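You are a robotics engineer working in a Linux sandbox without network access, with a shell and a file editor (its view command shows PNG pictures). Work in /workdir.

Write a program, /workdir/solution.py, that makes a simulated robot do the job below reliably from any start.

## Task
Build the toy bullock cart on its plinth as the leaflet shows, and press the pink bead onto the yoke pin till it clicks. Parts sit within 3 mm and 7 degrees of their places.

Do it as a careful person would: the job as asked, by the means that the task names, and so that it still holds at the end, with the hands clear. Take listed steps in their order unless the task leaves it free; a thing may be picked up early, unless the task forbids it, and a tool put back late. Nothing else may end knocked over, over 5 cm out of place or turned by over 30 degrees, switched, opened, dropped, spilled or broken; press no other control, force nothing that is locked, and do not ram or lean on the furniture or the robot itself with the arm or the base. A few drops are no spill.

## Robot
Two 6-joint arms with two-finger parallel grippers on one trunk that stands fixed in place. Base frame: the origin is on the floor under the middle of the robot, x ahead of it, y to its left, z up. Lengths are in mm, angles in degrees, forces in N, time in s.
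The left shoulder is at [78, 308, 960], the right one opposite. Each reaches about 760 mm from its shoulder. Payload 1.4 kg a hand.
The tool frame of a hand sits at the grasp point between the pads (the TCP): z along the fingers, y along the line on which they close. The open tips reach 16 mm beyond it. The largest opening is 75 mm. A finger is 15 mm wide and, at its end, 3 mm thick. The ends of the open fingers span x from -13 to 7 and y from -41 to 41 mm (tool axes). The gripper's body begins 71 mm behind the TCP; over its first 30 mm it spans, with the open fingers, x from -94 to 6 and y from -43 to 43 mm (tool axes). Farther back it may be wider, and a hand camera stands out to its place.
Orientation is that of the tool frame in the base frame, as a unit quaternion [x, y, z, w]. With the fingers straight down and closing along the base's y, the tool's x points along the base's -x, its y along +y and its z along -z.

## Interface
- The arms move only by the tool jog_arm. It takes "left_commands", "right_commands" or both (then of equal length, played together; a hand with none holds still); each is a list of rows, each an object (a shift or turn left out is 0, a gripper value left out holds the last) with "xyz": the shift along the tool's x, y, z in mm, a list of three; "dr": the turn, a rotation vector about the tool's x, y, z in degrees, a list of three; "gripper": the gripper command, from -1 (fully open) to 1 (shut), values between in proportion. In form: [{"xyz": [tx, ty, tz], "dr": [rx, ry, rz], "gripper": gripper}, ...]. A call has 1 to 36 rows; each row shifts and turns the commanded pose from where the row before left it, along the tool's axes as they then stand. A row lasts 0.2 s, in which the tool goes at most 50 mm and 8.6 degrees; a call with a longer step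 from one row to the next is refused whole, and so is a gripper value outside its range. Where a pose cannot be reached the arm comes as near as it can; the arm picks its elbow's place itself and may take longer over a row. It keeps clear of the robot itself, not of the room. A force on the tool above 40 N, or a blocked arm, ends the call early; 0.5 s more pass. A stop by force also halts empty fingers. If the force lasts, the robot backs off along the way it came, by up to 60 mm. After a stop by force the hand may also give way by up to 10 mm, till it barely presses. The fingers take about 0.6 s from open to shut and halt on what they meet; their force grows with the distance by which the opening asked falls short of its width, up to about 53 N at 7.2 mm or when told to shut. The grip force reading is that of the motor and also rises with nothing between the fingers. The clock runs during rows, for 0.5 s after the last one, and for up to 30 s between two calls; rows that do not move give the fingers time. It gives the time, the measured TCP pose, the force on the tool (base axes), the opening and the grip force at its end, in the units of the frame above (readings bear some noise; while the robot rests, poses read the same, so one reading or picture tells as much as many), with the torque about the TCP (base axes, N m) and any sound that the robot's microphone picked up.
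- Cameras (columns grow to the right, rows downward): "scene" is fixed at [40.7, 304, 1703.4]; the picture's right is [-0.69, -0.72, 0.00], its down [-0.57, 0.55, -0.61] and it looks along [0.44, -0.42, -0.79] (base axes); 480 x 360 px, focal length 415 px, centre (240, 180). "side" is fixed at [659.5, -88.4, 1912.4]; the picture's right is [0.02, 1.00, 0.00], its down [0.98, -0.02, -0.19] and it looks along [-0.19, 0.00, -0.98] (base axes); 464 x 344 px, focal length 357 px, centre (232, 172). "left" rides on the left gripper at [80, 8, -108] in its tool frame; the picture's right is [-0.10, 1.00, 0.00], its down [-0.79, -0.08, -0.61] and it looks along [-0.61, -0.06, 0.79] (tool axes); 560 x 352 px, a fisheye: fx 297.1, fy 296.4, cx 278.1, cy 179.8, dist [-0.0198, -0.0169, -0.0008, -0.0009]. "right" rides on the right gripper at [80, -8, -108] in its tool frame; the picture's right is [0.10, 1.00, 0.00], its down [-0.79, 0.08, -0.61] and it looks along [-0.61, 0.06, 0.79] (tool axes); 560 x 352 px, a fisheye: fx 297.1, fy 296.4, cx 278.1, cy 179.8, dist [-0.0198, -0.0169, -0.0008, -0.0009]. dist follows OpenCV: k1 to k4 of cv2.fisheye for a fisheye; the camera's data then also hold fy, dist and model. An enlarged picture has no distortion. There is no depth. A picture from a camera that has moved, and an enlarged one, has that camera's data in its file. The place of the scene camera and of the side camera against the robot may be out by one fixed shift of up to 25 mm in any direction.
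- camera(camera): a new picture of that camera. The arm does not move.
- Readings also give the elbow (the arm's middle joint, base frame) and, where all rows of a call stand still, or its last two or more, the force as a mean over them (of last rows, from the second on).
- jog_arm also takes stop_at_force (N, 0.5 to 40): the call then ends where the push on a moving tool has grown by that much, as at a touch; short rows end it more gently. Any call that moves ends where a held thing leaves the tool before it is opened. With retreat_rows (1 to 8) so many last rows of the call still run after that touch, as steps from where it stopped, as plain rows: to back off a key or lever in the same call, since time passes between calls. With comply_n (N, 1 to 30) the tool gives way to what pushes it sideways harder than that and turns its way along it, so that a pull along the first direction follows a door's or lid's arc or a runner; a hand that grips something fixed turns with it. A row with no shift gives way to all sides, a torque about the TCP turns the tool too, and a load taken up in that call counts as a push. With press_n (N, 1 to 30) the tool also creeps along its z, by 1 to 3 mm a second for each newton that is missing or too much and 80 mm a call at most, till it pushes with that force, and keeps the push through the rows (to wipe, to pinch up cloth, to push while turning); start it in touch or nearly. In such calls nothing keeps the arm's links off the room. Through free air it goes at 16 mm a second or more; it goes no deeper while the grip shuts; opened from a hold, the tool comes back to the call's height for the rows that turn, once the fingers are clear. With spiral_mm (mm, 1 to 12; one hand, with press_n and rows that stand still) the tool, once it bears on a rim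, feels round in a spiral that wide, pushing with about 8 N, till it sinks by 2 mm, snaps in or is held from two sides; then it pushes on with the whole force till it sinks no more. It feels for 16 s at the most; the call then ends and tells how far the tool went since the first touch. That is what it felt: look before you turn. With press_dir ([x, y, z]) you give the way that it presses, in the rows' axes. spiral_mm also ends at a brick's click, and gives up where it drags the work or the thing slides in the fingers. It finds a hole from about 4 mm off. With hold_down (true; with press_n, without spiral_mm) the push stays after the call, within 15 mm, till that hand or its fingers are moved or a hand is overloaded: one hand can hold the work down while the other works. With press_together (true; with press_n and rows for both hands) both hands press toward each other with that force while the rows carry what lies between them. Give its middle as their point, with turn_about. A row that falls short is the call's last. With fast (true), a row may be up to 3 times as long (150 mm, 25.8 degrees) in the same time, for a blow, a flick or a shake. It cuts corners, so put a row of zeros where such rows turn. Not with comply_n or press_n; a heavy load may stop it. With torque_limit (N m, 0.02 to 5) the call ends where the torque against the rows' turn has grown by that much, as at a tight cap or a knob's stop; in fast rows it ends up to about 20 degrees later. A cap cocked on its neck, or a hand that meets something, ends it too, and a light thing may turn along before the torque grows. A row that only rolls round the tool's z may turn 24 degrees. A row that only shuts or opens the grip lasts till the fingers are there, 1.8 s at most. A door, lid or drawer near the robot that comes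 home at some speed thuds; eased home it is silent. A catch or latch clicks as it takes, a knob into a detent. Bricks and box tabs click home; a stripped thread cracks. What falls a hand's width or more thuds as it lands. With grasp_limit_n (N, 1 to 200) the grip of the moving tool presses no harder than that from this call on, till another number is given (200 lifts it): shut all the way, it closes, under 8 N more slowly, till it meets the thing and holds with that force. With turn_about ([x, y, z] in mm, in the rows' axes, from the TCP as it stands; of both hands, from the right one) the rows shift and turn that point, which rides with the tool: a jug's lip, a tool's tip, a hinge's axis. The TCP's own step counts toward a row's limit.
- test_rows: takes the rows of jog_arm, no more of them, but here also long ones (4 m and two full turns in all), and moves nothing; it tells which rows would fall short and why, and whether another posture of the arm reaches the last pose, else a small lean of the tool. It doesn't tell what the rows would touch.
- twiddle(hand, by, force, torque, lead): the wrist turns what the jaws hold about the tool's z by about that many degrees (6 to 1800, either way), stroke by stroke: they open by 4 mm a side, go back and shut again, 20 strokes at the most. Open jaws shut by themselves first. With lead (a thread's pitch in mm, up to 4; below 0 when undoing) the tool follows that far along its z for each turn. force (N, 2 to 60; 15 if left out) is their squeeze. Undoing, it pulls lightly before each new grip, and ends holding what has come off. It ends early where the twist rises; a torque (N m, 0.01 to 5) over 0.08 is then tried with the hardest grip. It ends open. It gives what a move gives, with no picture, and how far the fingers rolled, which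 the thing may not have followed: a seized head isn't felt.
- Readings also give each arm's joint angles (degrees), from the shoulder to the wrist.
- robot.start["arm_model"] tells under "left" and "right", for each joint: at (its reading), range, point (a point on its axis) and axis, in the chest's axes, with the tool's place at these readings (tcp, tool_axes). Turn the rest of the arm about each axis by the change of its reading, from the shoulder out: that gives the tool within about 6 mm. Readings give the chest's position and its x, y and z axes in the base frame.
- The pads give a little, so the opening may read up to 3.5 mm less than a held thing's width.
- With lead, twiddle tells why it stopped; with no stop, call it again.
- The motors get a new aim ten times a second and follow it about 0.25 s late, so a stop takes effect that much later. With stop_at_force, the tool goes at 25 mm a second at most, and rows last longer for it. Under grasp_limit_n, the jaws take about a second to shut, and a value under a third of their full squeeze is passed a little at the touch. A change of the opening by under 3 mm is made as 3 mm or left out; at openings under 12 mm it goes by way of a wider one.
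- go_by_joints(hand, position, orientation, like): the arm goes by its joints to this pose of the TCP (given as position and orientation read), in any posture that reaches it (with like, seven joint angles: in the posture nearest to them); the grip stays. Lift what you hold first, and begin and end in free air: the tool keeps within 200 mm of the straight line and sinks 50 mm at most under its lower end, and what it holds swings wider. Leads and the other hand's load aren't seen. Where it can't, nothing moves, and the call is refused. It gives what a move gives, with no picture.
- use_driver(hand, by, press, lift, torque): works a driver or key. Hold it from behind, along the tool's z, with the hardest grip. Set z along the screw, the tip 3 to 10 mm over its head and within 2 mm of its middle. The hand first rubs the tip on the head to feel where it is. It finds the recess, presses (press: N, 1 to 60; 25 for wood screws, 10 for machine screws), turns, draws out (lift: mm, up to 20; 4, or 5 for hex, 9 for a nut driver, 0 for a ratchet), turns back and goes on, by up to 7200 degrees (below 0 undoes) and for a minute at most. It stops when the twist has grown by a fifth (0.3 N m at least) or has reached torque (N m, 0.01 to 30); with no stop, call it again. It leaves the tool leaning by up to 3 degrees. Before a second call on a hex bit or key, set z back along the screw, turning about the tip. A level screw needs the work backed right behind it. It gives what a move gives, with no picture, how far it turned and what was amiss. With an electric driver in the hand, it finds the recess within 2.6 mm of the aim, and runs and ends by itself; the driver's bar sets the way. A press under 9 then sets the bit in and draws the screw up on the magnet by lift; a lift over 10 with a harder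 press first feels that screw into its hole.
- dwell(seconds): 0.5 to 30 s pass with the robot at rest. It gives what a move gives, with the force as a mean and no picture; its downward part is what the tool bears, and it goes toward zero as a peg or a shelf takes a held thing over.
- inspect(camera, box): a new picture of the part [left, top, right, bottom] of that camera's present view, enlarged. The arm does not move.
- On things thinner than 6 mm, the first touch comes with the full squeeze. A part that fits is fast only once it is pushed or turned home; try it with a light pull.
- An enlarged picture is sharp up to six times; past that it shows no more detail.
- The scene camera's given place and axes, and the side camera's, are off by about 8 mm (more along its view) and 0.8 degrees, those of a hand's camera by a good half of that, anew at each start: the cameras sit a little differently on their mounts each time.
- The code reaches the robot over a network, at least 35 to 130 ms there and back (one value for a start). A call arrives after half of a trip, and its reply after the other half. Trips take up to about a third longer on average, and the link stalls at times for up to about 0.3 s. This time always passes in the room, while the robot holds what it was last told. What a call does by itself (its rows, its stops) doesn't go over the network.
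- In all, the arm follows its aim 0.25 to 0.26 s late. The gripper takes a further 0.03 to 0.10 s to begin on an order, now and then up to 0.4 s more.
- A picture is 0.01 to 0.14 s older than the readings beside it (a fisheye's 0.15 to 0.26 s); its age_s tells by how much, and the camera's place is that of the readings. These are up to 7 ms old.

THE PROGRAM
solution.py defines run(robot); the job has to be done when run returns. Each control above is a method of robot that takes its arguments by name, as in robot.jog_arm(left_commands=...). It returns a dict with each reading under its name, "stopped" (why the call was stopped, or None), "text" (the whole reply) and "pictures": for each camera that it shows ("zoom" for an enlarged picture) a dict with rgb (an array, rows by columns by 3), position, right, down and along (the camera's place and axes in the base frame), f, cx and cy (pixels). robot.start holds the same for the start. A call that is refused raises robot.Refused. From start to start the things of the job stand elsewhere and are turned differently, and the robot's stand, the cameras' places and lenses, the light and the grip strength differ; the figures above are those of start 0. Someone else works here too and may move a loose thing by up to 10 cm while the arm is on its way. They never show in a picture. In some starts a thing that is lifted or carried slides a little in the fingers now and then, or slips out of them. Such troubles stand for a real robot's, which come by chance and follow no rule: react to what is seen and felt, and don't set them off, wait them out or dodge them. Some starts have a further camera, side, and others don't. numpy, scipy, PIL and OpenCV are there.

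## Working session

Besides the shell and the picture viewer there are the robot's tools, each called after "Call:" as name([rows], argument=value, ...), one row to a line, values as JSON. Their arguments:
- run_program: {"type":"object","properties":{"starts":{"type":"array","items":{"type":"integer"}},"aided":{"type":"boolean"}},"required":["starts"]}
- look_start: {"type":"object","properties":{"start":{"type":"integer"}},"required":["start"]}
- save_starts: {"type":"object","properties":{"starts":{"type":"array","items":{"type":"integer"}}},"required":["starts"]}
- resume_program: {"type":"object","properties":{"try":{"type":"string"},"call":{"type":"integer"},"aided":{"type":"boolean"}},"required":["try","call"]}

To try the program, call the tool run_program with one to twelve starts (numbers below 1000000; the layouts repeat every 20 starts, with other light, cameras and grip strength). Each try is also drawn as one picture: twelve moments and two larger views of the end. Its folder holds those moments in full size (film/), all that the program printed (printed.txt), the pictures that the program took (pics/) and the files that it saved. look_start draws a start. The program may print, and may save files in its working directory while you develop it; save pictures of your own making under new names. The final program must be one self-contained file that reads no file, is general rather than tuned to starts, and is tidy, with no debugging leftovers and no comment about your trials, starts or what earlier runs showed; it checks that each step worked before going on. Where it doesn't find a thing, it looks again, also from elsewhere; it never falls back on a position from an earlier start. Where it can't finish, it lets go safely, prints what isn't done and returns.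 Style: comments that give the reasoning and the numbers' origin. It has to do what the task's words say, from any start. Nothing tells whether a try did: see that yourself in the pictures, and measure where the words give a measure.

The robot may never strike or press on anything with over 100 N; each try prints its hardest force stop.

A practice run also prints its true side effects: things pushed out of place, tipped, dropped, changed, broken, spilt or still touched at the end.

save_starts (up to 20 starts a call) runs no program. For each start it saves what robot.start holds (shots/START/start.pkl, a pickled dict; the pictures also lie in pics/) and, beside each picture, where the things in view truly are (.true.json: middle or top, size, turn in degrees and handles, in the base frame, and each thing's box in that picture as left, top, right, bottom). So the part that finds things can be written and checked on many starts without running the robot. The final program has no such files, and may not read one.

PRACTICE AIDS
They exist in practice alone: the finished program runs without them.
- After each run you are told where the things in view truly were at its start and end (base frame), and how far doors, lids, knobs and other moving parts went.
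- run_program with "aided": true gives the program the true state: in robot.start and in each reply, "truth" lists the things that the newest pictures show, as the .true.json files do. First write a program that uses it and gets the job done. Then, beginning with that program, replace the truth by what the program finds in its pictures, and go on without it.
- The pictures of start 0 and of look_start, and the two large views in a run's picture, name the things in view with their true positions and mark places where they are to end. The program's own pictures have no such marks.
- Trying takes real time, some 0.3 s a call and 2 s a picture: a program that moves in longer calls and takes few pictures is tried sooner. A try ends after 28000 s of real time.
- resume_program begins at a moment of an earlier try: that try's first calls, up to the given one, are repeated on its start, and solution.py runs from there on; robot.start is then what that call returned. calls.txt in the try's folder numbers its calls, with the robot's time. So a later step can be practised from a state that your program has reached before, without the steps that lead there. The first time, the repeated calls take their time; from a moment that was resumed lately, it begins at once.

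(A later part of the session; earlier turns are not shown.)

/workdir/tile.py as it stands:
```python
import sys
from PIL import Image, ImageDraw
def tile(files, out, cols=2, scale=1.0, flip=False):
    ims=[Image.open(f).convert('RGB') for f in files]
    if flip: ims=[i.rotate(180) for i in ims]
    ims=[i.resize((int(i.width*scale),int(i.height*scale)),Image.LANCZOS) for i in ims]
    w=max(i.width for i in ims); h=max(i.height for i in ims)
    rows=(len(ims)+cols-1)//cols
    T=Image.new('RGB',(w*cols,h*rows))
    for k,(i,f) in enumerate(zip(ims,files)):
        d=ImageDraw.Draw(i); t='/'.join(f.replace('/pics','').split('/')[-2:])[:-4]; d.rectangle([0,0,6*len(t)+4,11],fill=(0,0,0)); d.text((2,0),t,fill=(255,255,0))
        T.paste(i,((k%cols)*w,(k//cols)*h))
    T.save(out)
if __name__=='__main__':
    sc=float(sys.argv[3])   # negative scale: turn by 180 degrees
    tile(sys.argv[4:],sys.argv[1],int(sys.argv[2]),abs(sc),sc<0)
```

```bash
cd /workdir; cat src/i_job.py x1.py hook.py build.py dev.py fake.py
```

```text
# ---------------------------------------------------------------- picking and placing

class Job(Robot):
    def span(self, hand, part):
        """Points that a picture of the part at the fingertips has to hold."""
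        return np.vstack([carry(part.pose(), part.shape.extremes), around(part.middle(), 45), around(hand.pose()[:3, 3], 40)])

    def pick(self, part, goals):
        """Takes a part in a way that leads to one of its goals. Returns the hand and the route."""
        world = self.world
        self.locate(part)
        for spare in (14, 8):
            route = Route(world, self.hands, part, goals, spare)
            stuck = part.parent is not None and len(part.kind.copies) == Kind.ROUND
            choice = route.pick(Station(None, part.pose(), Z, 11 if stuck else 0), 0)
            if choice:
                break
        else:
            raise Trouble(f'there is no way to take the {part.name} to its place')
        hand, number, grasp = choice
        width, planned = route.grasps.widths[number], part.pose()
        log('pick', part.name, hand.name, 'cost %.1f' % route.cost, 'direct' if route.next in goals else 'via', 'w %.1f' % width,
            'tool z', (planned @ grasp)[:3, 2].round(2), 'q', (hand.joints_for(planned @ grasp) / DEG).round())
        self.travel(hand, hand.joints_for(planned @ grasp @ shift(-BACK_OFF * Z)), route.opening(width, None))
        part.loosen(1.5, 0.7)
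        if self.look(hand.camera, self.span(hand, part)).support.get(part, 0) < 0.8 * world.SURE:
            part.checked = False
            raise Trouble(f'the {part.name} is not where it was')
        error = inverse(hand.pose() @ shift(BACK_OFF * Z)) @ part.pose() @ grasp
        path = [part.pose() @ grasp @ shift(-0.8 * BACK_OFF * Z)] if np.linalg.norm(error[:2, 3]) > 2.5 else []
        for _ in range(4):
            stopped = hand.slide(*path, part.pose() @ grasp)
            if stopped:
                hand.slide(hand.pose() @ shift(-BACK_OFF * Z))
                raise Trouble(f'the hand did not get to the {part.name}: {stopped}')
            part.loosen(1, 0.3)
            self.look(hand.camera, self.span(hand, part))
            error, path = inverse(hand.pose()) @ part.pose() @ grasp, []
            log('  grasp error', error[:3, 3].round(1), (rotvec(error) / DEG).round(1))
            if np.all(abs(error[:3, 3]) < (2, 1.8, 1.5 + 0.15 * (11.5 - route.grasps.depths[number]))):
                break
        hand.grip(0)
        log('  width', hand.width)
        if not -4.5 < hand.width - width < 2.5:
            hand.grip(route.opening(width, None))
            hand.slide(hand.pose() @ shift(-BACK_OFF * Z))
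            part.checked = False
            raise Trouble(f'the fingers closed to {hand.width:.0f} mm on the {part.name}, not to {width:.0f} mm')
        part.hand_over(hand)
        part.local = shift(-error[1, 3] * Y) @ part.local
        part.loosen(np.array([2.5, 2.5, 2.5]), np.array([0.6, 1, 0.6]))
        hand.held = part
        hand.slide(shift(35 * Z) @ hand.pose())
        self.look(hand.camera, self.span(hand, part))
        log('  in hand', (part.local @ grasp)[:3, 3].round(1), (rotvec(part.local @ grasp) / DEG).round(1))
        return hand, route

    def put_down(self, hand, station, copy):
        part = hand.held

        def tool(gap):
            return shift(gap * station.way_out()) @ station.pose() @ copy @ inverse(part.local)

        self.travel(hand, hand.joints_for(tool(25)))
        self.look(hand.camera, around(part.middle(), part.shape.reach + 80))
        hand.slide(tool(-2), free=False)
        self.release(hand, station)

    def release(self, hand, station):
        part, hand.held = hand.held, None
        part.hand_over(station.base)
        hand.grip(np.clip(hand.width + 9, 13, OPEN))
        hand.slide(hand.pose() @ shift(-BACK_OFF * Z))
        part.loosen(3, 2)
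        self.look(hand.camera, around(part.middle(), part.shape.reach + 40))

    def plinth_station(self):
        """Crosswise between the trays and near the table's edge, both arms reach every place on the cart."""
        world = self.world
        room, edge = Room(world, world.plinth), world.table.shape.points[:, 0].min()
        x, y, yaw = (grid.ravel() for grid in np.meshgrid(np.arange(80, 260, 10), np.arange(-100, 160, 10), np.arange(-10, 11, 5)))
        poses = world.table.pose() @ shift(np.c_[edge + x, y, 0 * x]) @ turn(Z, (yaw - 90) * DEG)
        points = room.tree.data[::3]
        points = points[(abs(points[:, 1]) < 400) & (points[:, 2] < TABLE_TOP + 40)]
        gaps = np.array([(abs(carry(inverse(pose), points)[:, :2]) - PLINTH_HALF - (0, 15)).max(1).min() for pose in poses])
        costs = abs(poses[:, 0, 3] - 390) / 25 + abs(poses[:, 1, 3] + 30) / 50 + abs(yaw) / 10 + 6 * np.exp(-gaps / 12)
        log('plinth to', poses[costs.argmin(), :3, 3].round(), yaw[costs.argmin()], 'gap', gaps[costs.argmin()])
        return Station(None, poses[costs.argmin()])

    def survey(self):
        world = self.world
        self.search([world.left_tray, world.right_tray, world.plinth] + world.parts[len(world.racked):])


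def log(*words):
    print(*words)


def run(robot):
    import sys; sys.path.insert(0,'/workdir'); import hook
    robot=hook.Rec(robot); hook.install(globals(),robot)
    job=Job(robot); w=job.world
    job.survey()
    goal=job.plinth_station()
    hand,route=job.pick(w.plinth,[goal])
    job.put_down(hand,*route.put(hand))
    log('plinth',w.plinth.pose()[:3,3])
    part=w.named('bullock')[0]
    goals=[Station(w.plinth,shift(POCKET_X,y,POCKET_FLOOR),Z,10) for y in (POCKET_Y,)]
    hand,route=job.pick(part,goals)
    log(route.put(hand))
"""dev hook: appended to the built solution; records replies, draws pictures, logs"""
import sys,os,time,pickle,numpy as np,cv2
sys.path.insert(0,'/workdir')
import dev
class Rec:
    def __init__(s,robot): s.robot=robot; s.start=robot.start; s.Refused=robot.Refused; s.n=0; s.t=0; s.f=open('replies.pkl','wb'); pickle.dump(('start',{},robot.start),s.f)
    def __getattr__(s,name):
        def call(**k):
            r=getattr(s.robot,name)(**k); s.n+=1; s.t=r.get('t',s.t); pickle.dump((name,k,r),s.f); s.f.flush(); s.last=r; return r
        return call
class Replay:
    class Refused(Exception): pass
    def __init__(s,run,upto=10**9): s.f=open('/workdir/runs/%s/replies.pkl'%run,'rb'); s.start=pickle.load(s.f)[2]; s.n=0; s.t=0; s.upto=upto
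    def __getattr__(s,name):
        def call(**k):
            if s.n>=s.upto: raise EOFError
            n,k0,r=pickle.load(s.f); s.n+=1; s.t=r.get('t',s.t); s.last=r
            if n!=name: raise EOFError('diverged at %d: %s vs %s'%(s.n,n,name))
            return r
        return call
def install(ns,robot,draw='o'):
    t0=time.time(); np.set_printoptions(suppress=True,linewidth=200,legacy='1.25')
    def log(*w): print('[%d %.0f/%.0f]'%(robot.n,robot.t,time.time()-t0),*w,flush=True)
    ns['log']=log
    if draw: os.makedirs(draw,exist_ok=True)
    look=ns['Robot'].look
    def look2(self,camera,points):
        p=look(self,camera,points)
        if draw:
            p.raw=robot.last['pictures']['zoom']['rgb']
            im=dev.overlay(self.world,p,scale=1.5,flip=camera.hand is not None,edges=getattr(p,'edges',[]))
            cv2.imwrite('%s/%04d.jpg'%(draw,robot.n),im[...,::-1],[1,88])
        log('    look',camera.name,' '.join('%s %.2f'%(t.name.split()[-1][:5],v) for t,v in p.support.items()))
        return p
    ns['Robot'].look=look2
    find=ns['World'].find
    def find2(self,thing,odds,allowed):
        del ns['DEBUG'][:]; r=find(self,thing,odds,allowed); b=sorted(ns['DEBUG'],key=lambda d:-d[3])[:2]
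        log('    find',thing.name,r,(thing.middle().round(),thing.pose()[:3,2].round(2)) if r else '',['%.0f %.2f %.0f'%d[1:4] for d in b]); return r
    ns['World'].find=find2
    return log
import sys,dev
tail=open(sys.argv[1]).read() if len(sys.argv)>1 else ''
open('/workdir/solution.py','w').write(dev.source()+tail)
"""dev loader: concatenates src/*.py (tunable numbers marked with ~) into one namespace"""
import re,glob,pickle,json,os,numpy as np,cv2
NUM=re.compile(r'~(-?\d+\.\d+)')
def source(upto='z'):
    return ''.join(NUM.sub(r'\1',open(f).read()) for f in sorted(glob.glob('/workdir/src/*.py')) if os.path.basename(f)[0]<=upto)
def load(upto='z'):
    open('/tmp/sol_%s.py'%upto,'w').write(source(upto))
    ns={}; exec(compile(source(upto),'/tmp/sol_%s.py'%upto,'exec'),ns); return ns
def pk(f): return pickle.load(open(f if f.endswith('.pkl') else f+'.pkl','rb'))
def truth(s):
    th={}
    for f in glob.glob(f'/workdir/shots/{s%20}/pics/*.true.json'):
        for t in json.load(open(f))['things']: th[(t['name'],tuple(t['centre']))]=t
    return list(th.values())
def overlay(B,pic,things=None,scale=2,flip=True,edges=None,crop=None,found=True):
    im=cv2.resize(np.clip(getattr(pic,'raw',pic.rgb),0,255).astype(np.uint8),None,fx=scale,fy=scale,interpolation=cv2.INTER_CUBIC)
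    if edges is None: edges=B.edges(pic,things or B.scenery,1500)
    for e in edges:
        tr=np.ones(len(e))
        if found and len(e):
            e.measure(); e.evidence(np.zeros(6),1.2); tr=e.trust
        for p,t in zip(e.pixels,tr):
            cv2.circle(im,tuple(int(v) for v in ((p+.5)*scale-.5)*16),int(16*max(0.7,scale*.5)),(0,255,255) if t>.5 else (255,0,255),-1,cv2.LINE_AA,4)
    if crop is not None:
        p=np.vstack([e.pixels for e in edges if e.thing in crop] or [np.array([[0,0],[50,50]])])*scale; lo=np.maximum(p.min(0)-20,0).astype(int); hi=(p.max(0)+20).astype(int); im=im[lo[1]:hi[1],lo[0]:hi[0]]
    return np.ascontiguousarray(im[::-1,::-1]) if flip else im
def sheet(ims,out,cols,cell=None,names=None):
    if cell: ims=[cv2.resize(i,None,fx=cell/max(i.shape[:2]),fy=cell/max(i.shape[:2]),interpolation=cv2.INTER_AREA) for i in ims]
    w=max(i.shape[1] for i in ims);h=max(i.shape[0] for i in ims);R=(len(ims)+cols-1)//cols
    T=np.zeros((h*R,w*cols,3),np.uint8)
    for k,i in enumerate(ims):
        y,x=k//cols*h,k%cols*w; T[y:y+i.shape[0],x:x+i.shape[1]]=i
        if names: cv2.putText(T,str(names[k]),(x+3,y+14),0,.5,(0,0,0),3); cv2.putText(T,str(names[k]),(x+3,y+14),0,.5,(255,255,0),1)
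    cv2.imwrite('/workdir/v/'+out+'.png',T[...,::-1])
"""offline stand-in: exact kinematics + constant error, ray-cast pictures, parts stick to the fingers"""
import sys,time; sys.path.insert(0,'/workdir')
import dev,numpy as np,cv2,pickle
NS=dev.load(); globals().update(NS)
class Fake:
    class Refused(Exception): pass
    def __init__(s,start,render=True):
        s.start=dev.pk('/workdir/shots/%d/start'%start); s.W=W=World(); L=dev.pk('/workdir/layouts')[start]; s.t=0; s.render=render; s.n=0
        lo=L['tb'][1]; W.table.shape=Shape([box('table',(lo[0],lo[0]+900),(lo[1],lo[1]+1185),(-1,0))],50,100)
        for k,t in enumerate([W.table,W.leaflet,W.left_tray,W.right_tray,W.plinth]+W.parts):
            t.local=L[k][1] if k in L else shift(680,-520,740); W.scenery.append(t)
        s.h={n:Hand(W,s,n) for n in('left','right')}; rng=np.random.default_rng(start)
        for h in s.h.values():
            h.errors=np.r_[h.LASTING*rng.normal(size=6)*.7*render,np.zeros(6)]; h.read(h.reading); h.cmd=link_poses(h.side,h.joints)[-1]; h.q=h.joints.copy(); h.w=75
        s.fixed={n:camera_pose(p) for n,p in s.start['pictures'].items()}
    def reply(s):
        r=dict(stopped=None,text='',t=s.t)
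        for n,h in s.h.items():
            T=link_poses(h.side,h.q)[-1]; q=h.q/DEG
            r.update({n+'_position':T[:3,3],n+'_orientation':Rotation.from_matrix(T[:3,:3]).as_quat(),n+'_grip_width':h.w,n+'_ft_force':np.zeros(3),n+'_joint angles':[-h.side*q[0],q[1],0,q[2],q[3],90+h.side*q[4],-h.side*q[5]]})
        for n,h in s.h.items(): h.take_in(r)
        return r
    def jog_arm(s,**k):
        for n,h in s.h.items():
            for row in k.get(n+'_commands',[]):
                assert np.linalg.norm(row.get('xyz',0))<=50 and np.linalg.norm(row.get('dr',0))<=8.6
                h.cmd=h.cmd@small_pose(np.r_[np.array(row.get('dr',[0,0,0]))*DEG,row.get('xyz',[0,0,0])]); q=joints_for(h.side,h.cmd); s.t+=.2
                if np.all(np.isfinite(q)): h.q=np.clip(h.q,q-SLACK-BAND,q-SLACK)
                if 'gripper' in row:
                    s.reply(); w=75*(1-row['gripper'])/2
                    if w>h.w and h.held: h.held.hand_over(None); h.held=None
                    if w<h.w and not h.held:
                        for t in s.W.parts+[s.W.plinth]:
                            x,y,z=carry(inverse(h.pose())@t.pose(),t.shape.points).T; b,f,i,_=finger_spans(z); m=(z<16)&(z>-60)&(x>b)&(x<f)&(abs(y)<h.w/2+1)
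                            if m.sum()>5 and (y-i)[m].max()-(y+i)[m].min()>w:
                                hi,lo=(y-i)[m].max(),(y+i)[m].min(); w=hi-lo; t.hand_over(h); t.local=shift(0,-(hi+lo)/2,0)@t.local; h.held=t; break
                    h.w=w; s.t+=.5
        s.t+=.6; return s.reply()
    def inspect(s,camera,box):
        p=s.start['pictures'][camera]; b=np.array(box,float).reshape(2,2)-[p['cx'],p['cy']]; s.t+=.1
        if camera in s.h:
            h=s.h[camera]; given=h.reading@h.camera.mount; true=h.pose()@h.camera.mount; size=np.array([560,560])
            c=np.array([(x,y) for x in b[:,0] for y in b[:,1]]); r=np.linalg.norm(c,axis=1,keepdims=True); c=c/r*np.tan(np.minimum(r/p['f'],1.1))
        else: given=s.fixed[camera]; true=shift(8,-10,5)@given; size=np.array(p['rgb'].shape[1::-1]); c=b/p['f']
        f=(size/np.ptp(c,axis=0)).min(); cc=size/2-f*(c.min(0)+c.max(0))/2; im=np.zeros((size[1],size[0],3),np.uint8)
        if s.render:
            px=np.argwhere(np.ones(size[::-1]//2))[:,::-1]*2+1.; rays=unit(np.c_[(px-cc)/f,np.ones(len(px))])@true[:3,:3].T; D=np.full(len(px),1e5); C=np.full((len(px),3),120.)
            for t in s.W.scenery:
                v=t.middle()-true[:3,3]; d=np.linalg.norm(v); m=np.flatnonzero(rays@v>(np.sqrt(d*d-t.shape.reach**2) if d>t.shape.reach else -1e9))
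                if len(m):
                    dist,_,pa,no=Stage([(t.shape,t.pose())],true[:3,3]).cast(rays[m]); k=dist<D[m]; D[m[k]]=dist[k]; C[m[k]]=PAINT_TABLE[pa[k],:3]*(.75+.35*abs(no[k]@unit([.3,.2,1])))[:,None]
            im=cv2.resize(cv2.GaussianBlur(np.clip(C,0,255).reshape(*size[::-1]//2,3),(0,0),.5),tuple(size),interpolation=cv2.INTER_CUBIC).clip(0,255).astype(np.uint8)
        return dict(pictures=dict(zoom=dict(rgb=im,f=f,cx=cc[0],cy=cc[1],position=given[:3,3],right=given[:3,0],down=given[:3,1],along=given[:3,2])))
if __name__=='__main__':
    import os,shutil; d='/workdir/runs/fake%s'%sys.argv[2]; shutil.rmtree(d,ignore_errors=True); os.makedirs(d); os.chdir(d)
    src=dev.source()+open('/workdir/'+sys.argv[1]).read(); open('solution.py','w').write(src); ns={}; exec(compile(src,'solution.py','exec'),ns); ns['run'](Fake(int(sys.argv[2])))
```

```bash
cd /workdir; python3 build.py x1.py
```

```text
(no output)
```

Call:
run_program(starts=[0,3])

```text
start 0: the program ran to its end; ended at 75 s after 42 calls; force stops 0; side effects: cart bullock is still touched; picture: runs/017_start0/film.png
truly, at the start (base frame, mm): cart plinth middle [581.0, -77.0, 777.0], turned -90.0 degrees; brass linchpin middle [542.0, 373.0, 755.0], turned 55.0 degrees; cart side rail middle [550.0, -324.0, 768.0], turned -85.0 degrees; cart wheel middle [495.0, 156.0, 785.0], turned -90.0 degrees; cart wheel middle [495.0, 281.0, 785.0], turned -90.0 degrees; brass linchpin middle [416.0, 55.0, 755.0], turned 15.0 degrees; cart side rail middle [595.0, -320.0, 768.0], turned -85.0 degrees; red cart stake middle [446.0, -341.0, 777.0], turned 95.0 degrees; wooden bullock middle [675.0, -431.0, 798.0], turned 155.0 degrees; yellow cart stake middle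 [442.0, -291.0, 777.0], turned 95.0 degrees; red cart stake middle [450.0, -391.0, 777.0], turned 95.0 degrees; red cart stake middle [492.0, -287.0, 777.0], turned 95.0 degrees; cart bed middle [610.0, 218.0, 782.0], turned -90.0 degrees; yellow cart stake middle [500.0, -386.0, 777.0], turned 95.0 degrees; red cart stake middle [496.0, -337.0, 777.0], turned 95.0 degrees; toy milk churn middle [359.0, -366.0, 753.0], turned -55.0 degrees
truly, at the end (base frame, mm): cart plinth middle [436.0, -120.0, 786.0], turned -91.0 degrees; brass linchpin middle [542.0, 373.0, 755.0], turned 55.0 degrees; cart side rail middle [550.0, -324.0, 768.0], turned -85.0 degrees; cart wheel middle [495.0, 156.0, 785.0], turned -90.0 degrees; cart wheel middle [495.0, 281.0, 785.0], turned -90.0 degrees; brass linchpin middle [416.0, 55.0, 755.0], turned 15.0 degrees; cart side rail middle [595.0, -320.0, 768.0], turned -85.0 degrees; red cart stake middle [446.0, -341.0, 777.0], turned 95.0 degrees; wooden bullock middle [675.0, -431.0, 798.0], turned 155.0 degrees; yellow cart stake middle [442.0, -291.0, 777.0], turned 95.0 degrees; red cart stake middle [450.0, -391.0, 777.0], turned 95.0 degrees; red cart stake middle [492.0, -287.0, 777.0], turned 95.0 degrees; cart bed middle [610.0, 218.0, 782.0], turned -90.0 degrees; yellow cart stake middle [500.0, -386.0, 777.0], turned 95.0 degrees; red cart stake middle [496.0, -337.0, 777.0], turned 95.0 degrees; toy milk churn middle [359.0, -366.0, 753.0], turned -55.0 degrees
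il 0.78 yoke 0.77 leafl 0.76 bead 0.54 plint 0.69 finge 0.81 finge 0.77
[14 37/47]   grasp error [3.9 1.2 0.2] [ 0.1  0.5 -0.1]
[16 39/50]     look right tray 0.55 bed 0.76 tray 0.78 rail 0.69 yoke 0.78 leafl 0.76 bead 0.51 plint 0.68 finge 0.73 finge 0.73
[16 39/50]   grasp error [-4.8  1.9 -2.1] [-0.3 -0.7  0. ]
[18 40/53]     look right tray 0.59 bed 0.76 tray 0.79 rail 0.67 yoke 0.79 leafl 0.75 bead 0.54 plint 0.67 finge 0.73 finge 0.75
[18 40/53]   grasp error [-1.7  1.7 -0.6] [-0.3 -0.2  0. ]
[19 42/55]   width 15.1
[21 44/59]     look right tray 0.59 bed 0.76 tray 0.79 rail 0.68 yoke 0.77 leafl 0.73 bead 0.46 plint 0.64 finge 0.73 finge 0.81
[21 44/59]   in hand [-0.9 -1.1 -0.6] [-0.7 -1.6 -0.2]
[23 46/64]     look right tray 0.80 bed 0.77 wheel 0.71 wheel 0.68 tray 0.81 stake 0.74 stake 0.87 stake 0.74 stake 0.70 stake 0.78 rail 0.72 rail 0.57 yoke 0.64 leafl 0.86 bullo 0.66 linch 0.84 plint 0.46 finge 0.73 finge 0.81
[27 51/72]     look right tray 0.83 bed 0.77 wheel 0.72 wheel 0.70 tray 0.70 stake 0.80 stake 0.85 stake 0.76 stake 0.70 stake 0.80 rail 0.73 rail 0.69 yoke 0.50 leafl 0.88 bullo 0.67 linch 0.82 plint 0.67 finge 0.82 finge 0.81
[27 51/72] plinth [ 414.97226036 -119.90190891  747.83814026]
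[29 55/77]     look right tray 0.85 bullo 0.81 drive 0.83 finge 0.86 finge 0.88
[29 55/78]     find bullock True (array([ 505., -584.,  781.]), array([ 0.17, -0.78,  0.61])) ['7204 0.81 4036']
[29 55/82] pick bullock right cost 8.8 via w 28.2 tool z [ 0.32  0.08 -0.94] q [-39.  60.  55.  53.  12.  62.]
[31 65/94]     look right tray 0.83 drive 0.84 bullo 0.77 finge 0.78 finge 0.75
[33 67/97]     look right tray 0.85 drive 0.75 bullo 0.73 finge 0.77 finge 0.74
[33 67/97]   grasp error [-1.1 -0.6  3. ] [ 0.1  0.4 -0.2]
[35 68/101]     look right tray 0.85 drive 0.71 bullo 0.76 finge 0.78 finge 0.73
[35 68/101]   grasp error [-1.5 -2.8  2.1] [ 0.5 -0.1  0.2]
[37 70/105]     look right tray 0.85 drive 0.70 bullo 0.74 finge 0.78 finge 0.75
[37 70/105]   grasp error [-0.9 -2.   0.5] [ 0.2 -0.1  0.2]
[39 72/109]     look right tray 0.85 drive 0.77 bullo 0.71 finge 0.74 finge 0.79
[39 72/109]   grasp error [-1.   2.9 -4.2] [-0.9 -0.3 -0.1]
[40 73/111]   width 25.7
[42 75/117]     look right tray 0.85 drive 0.83 bullo 0.71 finge 0.75 finge 0.55
[42 75/117]   in hand [-0.8  0.3 -5.2] [-1.  -0.7  1.5]
[42 75/117] (<<run_path>.Station object at 0x7f08ed126750>, array([[1., 0., 0., 0.],
       [0., 1., 0., 0.],
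       [0., 0., 1., 0.],
       [0., 0., 0., 1.]]))

start 3: the program ran to its end; ended at 75 s after 39 calls; force stops 0; side effects: cart bullock is still touched; picture: runs/017_start3/film.png
truly, at the start (base frame, mm): cart plinth middle [536.0, -126.0, 777.0], turned 179.0 degrees; brass linchpin middle [503.0, 370.0, 755.0], turned -48.0 degrees; cart side rail middle [503.0, -316.0, 768.0], turned -91.0 degrees; cart wheel middle [495.0, 156.0, 785.0], turned -90.0 degrees; cart wheel middle [495.0, 281.0, 785.0], turned -90.0 degrees; brass linchpin middle [469.0, 56.0, 755.0], turned -153.0 degrees; cart side rail middle [548.0, -317.0, 768.0], turned -91.0 degrees; red cart stake middle [398.0, -323.0, 777.0], turned 89.0 degrees; wooden bullock middle [642.0, -453.0, 798.0], turned -12.0 degrees; yellow cart stake middle [398.0, -273.0, 777.0], turned 89.0 degrees; red cart stake middle [397.0, -373.0, 777.0], turned 89.0 degrees; red cart stake middle [448.0, -273.0, 777.0], turned 89.0 degrees; cart bed middle [610.0, 218.0, 782.0], turned -90.0 degrees; yellow cart stake middle [447.0, -373.0, 777.0], turned 89.0 degrees; red cart stake middle [448.0, -323.0, 777.0], turned 89.0 degrees; toy milk churn middle [695.0, -544.0, 768.0], turned 173.0 degrees
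truly, at the end (base frame, mm): cart plinth middle [430.0, -78.0, 783.0], turned -93.0 degrees; brass linchpin middle [503.0, 370.0, 755.0], turned -48.0 degrees; cart side rail middle [503.0, -316.0, 768.0], turned -91.0 degrees; cart wheel middle [495.0, 156.0, 785.0], turned -90.0 degrees; cart wheel middle [495.0, 281.0, 785.0], turned -90.0 degrees; brass linchpin middle [484.0, 57.0, 746.0], turned -88.0 degrees; cart side rail middle [548.0, -317.0, 768.0], turned -91.0 degrees; red cart stake middle [398.0, -323.0, 777.0], turned 89.0 degrees; wooden bullock middle [641.0, -453.0, 836.0], turned -12.0 degrees; yellow cart stake middle [398.0, -273.0, 777.0], turned 89.0 degrees; red cart stake middle [397.0, -373.0, 777.0], turned 89.0 degrees; red cart stake middle [448.0, -273.0, 777.0], turned 89.0 degrees; cart bed middle [610.0, 218.0, 782.0], turned -90.0 degrees; yellow cart stake middle [447.0, -373.0, 777.0], turned 89.0 degrees; red cart stake middle [448.0, -323.0, 777.0], turned 89.0 degrees; toy milk churn middle [695.0, -544.0, 768.0], turned 173.0 degrees
.  54.  68.  37. -17.  36.]
[13 35/47]     look right tray 0.80 rail 0.77 rail 0.74 yoke 0.79 leafl 0.84 bullo 0.77 plint 0.68 finge 0.79 finge 0.77
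[15 38/51]     look right tray 0.75 rail 0.74 rail 0.71 yoke 0.74 leafl 0.84 bullo 0.76 bullo 0.78 linch 0.60 churn 0.74 plint 0.74 finge 0.76 finge 0.72
[15 38/51]   grasp error [-3.3  3.9 -0.4] [0.  0.1 0.1]
[17 40/54]     look right tray 0.75 stake 0.84 rail 0.73 rail 0.73 yoke 0.73 leafl 0.84 bullo 0.76 bullo 0.74 churn 0.69 plint 0.76 finge 0.77 finge 0.70
[17 40/54]   grasp error [3.6 0.1 1.3] [0.3 0.7 0. ]
[19 42/57]     look right tray 0.75 rail 0.73 rail 0.71 yoke 0.74 leafl 0.85 bullo 0.77 bullo 0.81 linch 0.60 churn 0.75 plint 0.76 finge 0.79 finge 0.72
[19 42/57]   grasp error [-1.8  2.8  0. ] [-0.4 -0.4 -0.1]
[21 44/61]     look right tray 0.74 stake 0.86 rail 0.74 rail 0.72 yoke 0.72 leafl 0.86 bullo 0.77 bullo 0.73 churn 0.74 plint 0.73 finge 0.76 finge 0.72
[21 44/61]   grasp error [ 2.6 -1.1  0.9] [-0.   0.2 -0.3]
[22 45/62]   width 15.4
[24 47/67]     look right tray 0.74 stake 0.87 rail 0.74 rail 0.74 yoke 0.80 leafl 0.85 bullo 0.75 bullo 0.76 churn 0.82 plint 0.70 finge 0.76 finge 0.67
[24 47/67]   in hand [ 3.  -0.2 -0.3] [ 0.1 -5.   1.4]
[26 51/75]     look right tray 0.67 bed 0.70 wheel 0.70 leafl 0.82 plint 0.45 finge 0.85 finge 0.89 finge 0.72 finge 0.86
[30 56/82]     look right tray 0.85 bed 0.75 wheel 0.71 wheel 0.79 leafl 0.81 plint 0.83 finge 0.79 finge 0.84 finge 0.80
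[30 56/82] plinth [413.72644463 -81.2509113  747.38623519]
[32 60/89]     look right tray 0.85 rail 0.71 yoke 0.61 leafl 0.81 bullo 0.79 bullo 0.79 churn 0.84 finge 0.71 finge 0.81
[32 60/90]     find bullock True (array([ 623., -455.,  799.]), array([-0.01, -0.01,  1.  ])) ['6889 0.80 3531', '3910 0.11 0']
[32 60/94] pick bullock right cost 8.1 via w 28.2 tool z [ 0.55  0.12 -0.83] q [-19.  58.  63.  29.  15.   4.]
[34 69/105]     look right tray 0.91 yoke 0.87 leafl 0.42 bullo 0.64 churn 0.82 bullo 0.67 finge 0.77 finge 0.77
[36 71/109]     look right tray 0.91 leafl 0.49 bullo 0.88 churn 0.87 bullo 0.66 finge 0.73 finge 0.78
[36 71/109]   grasp error [ 0.3  0.9 -1. ] [ 0.4  0.7 -0.3]
[37 74/112]   width 26.0
[39 75/118]     look right tray 0.91 leafl 0.27 churn 0.88 bullo 0.71 finge 0.82 finge 0.59
[39 75/118]   in hand [ 0.9  0.2 -1.5] [ 0.4  0.6 -0. ]
[39 75/118] (<<run_path>.Station object at 0x7f4343926270>, array([[1., 0., 0., 0.],
       [0., 1., 0., 0.],
       [0., 0., 1., 0.],
       [0., 0., 0., 1.]]))
```

```bash
cd /workdir; cat runs/017_start0/printed.txt | cut -c1-220 | head -60; ls runs/017_start0/o; python3 tile.py v/out.png 3 0.6 runs/017_start0/o/00{10,12,14,16,21,23,27,31,39}.jpg
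```

```text
[3 6/4]     look scene 
[4 6/5]     look scene 
[5 6/5]     look scene 
[6 6/7]     find left tray True (array([549., 207., 758.]), array([0., 0., 1.])) ['131516 0.83 69556', '129300 0.83 68760']
[6 6/8]     find right tray True (array([ 550., -393.,  752.]), array([-0.,  0.,  1.])) ['147148 0.72 53624', '146026 0.72 51514']
[6 6/9]     find plinth True (array([579., -84., 777.]), array([ 0., -0.,  1.])) ['93272 0.77 42972', '93722 0.77 42921']
[6 6/10]     find leaflet True (array([ 861., -164.,  875.]), array([-0.,  0.,  1.])) ['260233 0.83 107381', '260437 0.83 107304']
[6 6/12]     find bullock True (array([ 510., -592.,  782.]), array([ 0.15, -0.79,  0.6 ])) ['5165 0.71 1724', '3318 0.74 1023']
[6 6/14]     find bullock True (array([ 675., -441.,  798.]), array([ 0.01, -0.01,  1.  ])) ['2869 0.69 834', '2504 0.57 374']
[6 6/16]     find driver True (array([ 441., -583.,  752.]), array([ 0.15, -0.99,  0.04])) ['2090 0.72 914', '2000 0.74 913']
[6 6/16]     find churn True (array([ 356., -370.,  753.]), array([-0.98, -0.15, -0.12])) ['931 0.85 491', '809 0.67 175']
[6 6/17]     find bead True (array([500.,  53., 748.]), array([ 0.46,  0.89, -0.  ])) ['797 0.66 219', '789 0.66 214']
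[6 6/18]     find linchpin True (array([420.,  50., 755.]), array([0.03, 0.01, 1.  ])) ['467 0.81 221', '492 0.78 208']
[6 6/20]     find linchpin True (array([ 541., -323.,  763.]), array([-0.82, -0.49,  0.31])) ['484 0.70 100', '463 0.63 80']
[6 6/22] plinth to [ 421. -114.  740.] 0 gap 9.785019335639646
[8 26/34]     look right tray 0.80 bed 0.84 wheel 0.75 tray 0.60 stake 0.72 stake 0.76 yoke 0.71 plint 0.77 leafl 0.86 bead 0.50 linch 0.83 finge 0.87 finge 0.84
[8 26/35]     find plinth True (array([562., -72., 777.]), array([0., 0., 1.])) ['85341 0.78 41812', '91180 0.66 26175']
[8 26/36] pick plinth right cost 0.7 direct w 15.8 tool z [ 0.48  0.13 -0.87] q [27. 58. 63. 28. -7.  7.]
[10 32/41]     look right tray 0.58 bed 0.74 tray 0.73 yoke 0.78 leafl 0.70 bead 0.56 plint 0.65 finge 0.79 finge 0.78
[12 35/44]     look right tray 0.58 bed 0.77 tray 0.75 rail 0.78 yoke 0.77 leafl 0.75 bead 0.51 plint 0.70 finge 0.77 finge 0.78
[12 35/44]   grasp error [ 0.5  1.6 -3.5] [-0.2  0.7 -0. ]
[14 37/47]     look right tray 0.55 bed 0.75 tray 0.79 rail 0.78 yoke 0.77 leafl 0.76 bead 0.54 plint 0.69 finge 0.81 finge 0.77
[14 37/47]   grasp error [3.9 1.2 0.2] [ 0.1  0.5 -0.1]
[16 39/50]     look right tray 0.55 bed 0.76 tray 0.78 rail 0.69 yoke 0.78 leafl 0.76 bead 0.51 plint 0.68 finge 0.73 finge 0.73
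[16 39/50]   grasp error [-4.8  1.9 -2.1] [-0.3 -0.7  0. ]
[18 40/53]     look right tray 0.59 bed 0.76 tray 0.79 rail 0.67 yoke 0.79 leafl 0.75 bead 0.54 plint 0.67 finge 0.73 finge 0.75
[18 40/53]   grasp error [-1.7  1.7 -0.6] [-0.3 -0.2  0. ]
[19 42/55]   width 15.1
[21 44/59]     look right tray 0.59 bed 0.76 tray 0.79 rail 0.68 yoke 0.77 leafl 0.73 bead 0.46 plint 0.64 finge 0.73 finge 0.81
[21 44/59]   in hand [-0.9 -1.1 -0.6] [-0.7 -1.6 -0.2]
[23 46/64]     look right tray 0.80 bed 0.77 wheel 0.71 wheel 0.68 tray 0.81 stake 0.74 stake 0.87 stake 0.74 stake 0.70 stake 0.78 rail 0.72 rail 0.57 yoke 0.64 leafl 0.86 bullo 0.66 linch 0.84 plint 0.46 finge 0.73 fin
[27 51/72]     look right tray 0.83 bed 0.77 wheel 0.72 wheel 0.70 tray 0.70 stake 0.80 stake 0.85 stake 0.76 stake 0.70 stake 0.80 rail 0.73 rail 0.69 yoke 0.50 leafl 0.88 bullo 0.67 linch 0.82 plint 0.67 finge 0.82 fin
[27 51/72] plinth [ 414.97226036 -119.90190891  747.83814026]
[29 55/77]     look right tray 0.85 bullo 0.81 drive 0.83 finge 0.86 finge 0.88
[29 55/78]     find bullock True (array([ 505., -584.,  781.]), array([ 0.17, -0.78,  0.61])) ['7204 0.81 4036']
[29 55/82] pick bullock right cost 8.8 via w 28.2 tool z [ 0.32  0.08 -0.94] q [-39.  60.  55.  53.  12.  62.]
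[31 65/94]     look right tray 0.83 drive 0.84 bullo 0.77 finge 0.78 finge 0.75
[33 67/97]     look right tray 0.85 drive 0.75 bullo 0.73 finge 0.77 finge 0.74
[33 67/97]   grasp error [-1.1 -0.6  3. ] [ 0.1  0.4 -0.2]
[35 68/101]     look right tray 0.85 drive 0.71 bullo 0.76 finge 0.78 finge 0.73
[35 68/101]   grasp error [-1.5 -2.8  2.1] [ 0.5 -0.1  0.2]
[37 70/105]     look right tray 0.85 drive 0.70 bullo 0.74 finge 0.78 finge 0.75
[37 70/105]   grasp error [-0.9 -2.   0.5] [ 0.2 -0.1  0.2]
[39 72/109]     look right tray 0.85 drive 0.77 bullo 0.71 finge 0.74 finge 0.79
[39 72/109]   grasp error [-1.   2.9 -4.2] [-0.9 -0.3 -0.1]
[40 73/111]   width 25.7
[42 75/117]     look right tray 0.85 drive 0.83 bullo 0.71 finge 0.75 finge 0.55
[42 75/117]   in hand [-0.8  0.3 -5.2] [-1.  -0.7  1.5]
[42 75/117] (<<run_path>.Station object at 0x7f08ed126750>, array([[1., 0., 0., 0.],
       [0., 1., 0., 0.],
       [0., 0., 1., 0.],
       [0., 0., 0., 1.]]))
0003.jpg
0004.jpg
0005.jpg
0008.jpg
0010.jpg
0012.jpg
0014.jpg
0016.jpg
0018.jpg
0021.jpg
0023.jpg
0027.jpg
0029.jpg
0031.jpg
0033.jpg
0035.jpg
0037.jpg
0039.jpg
0042.jpg
```

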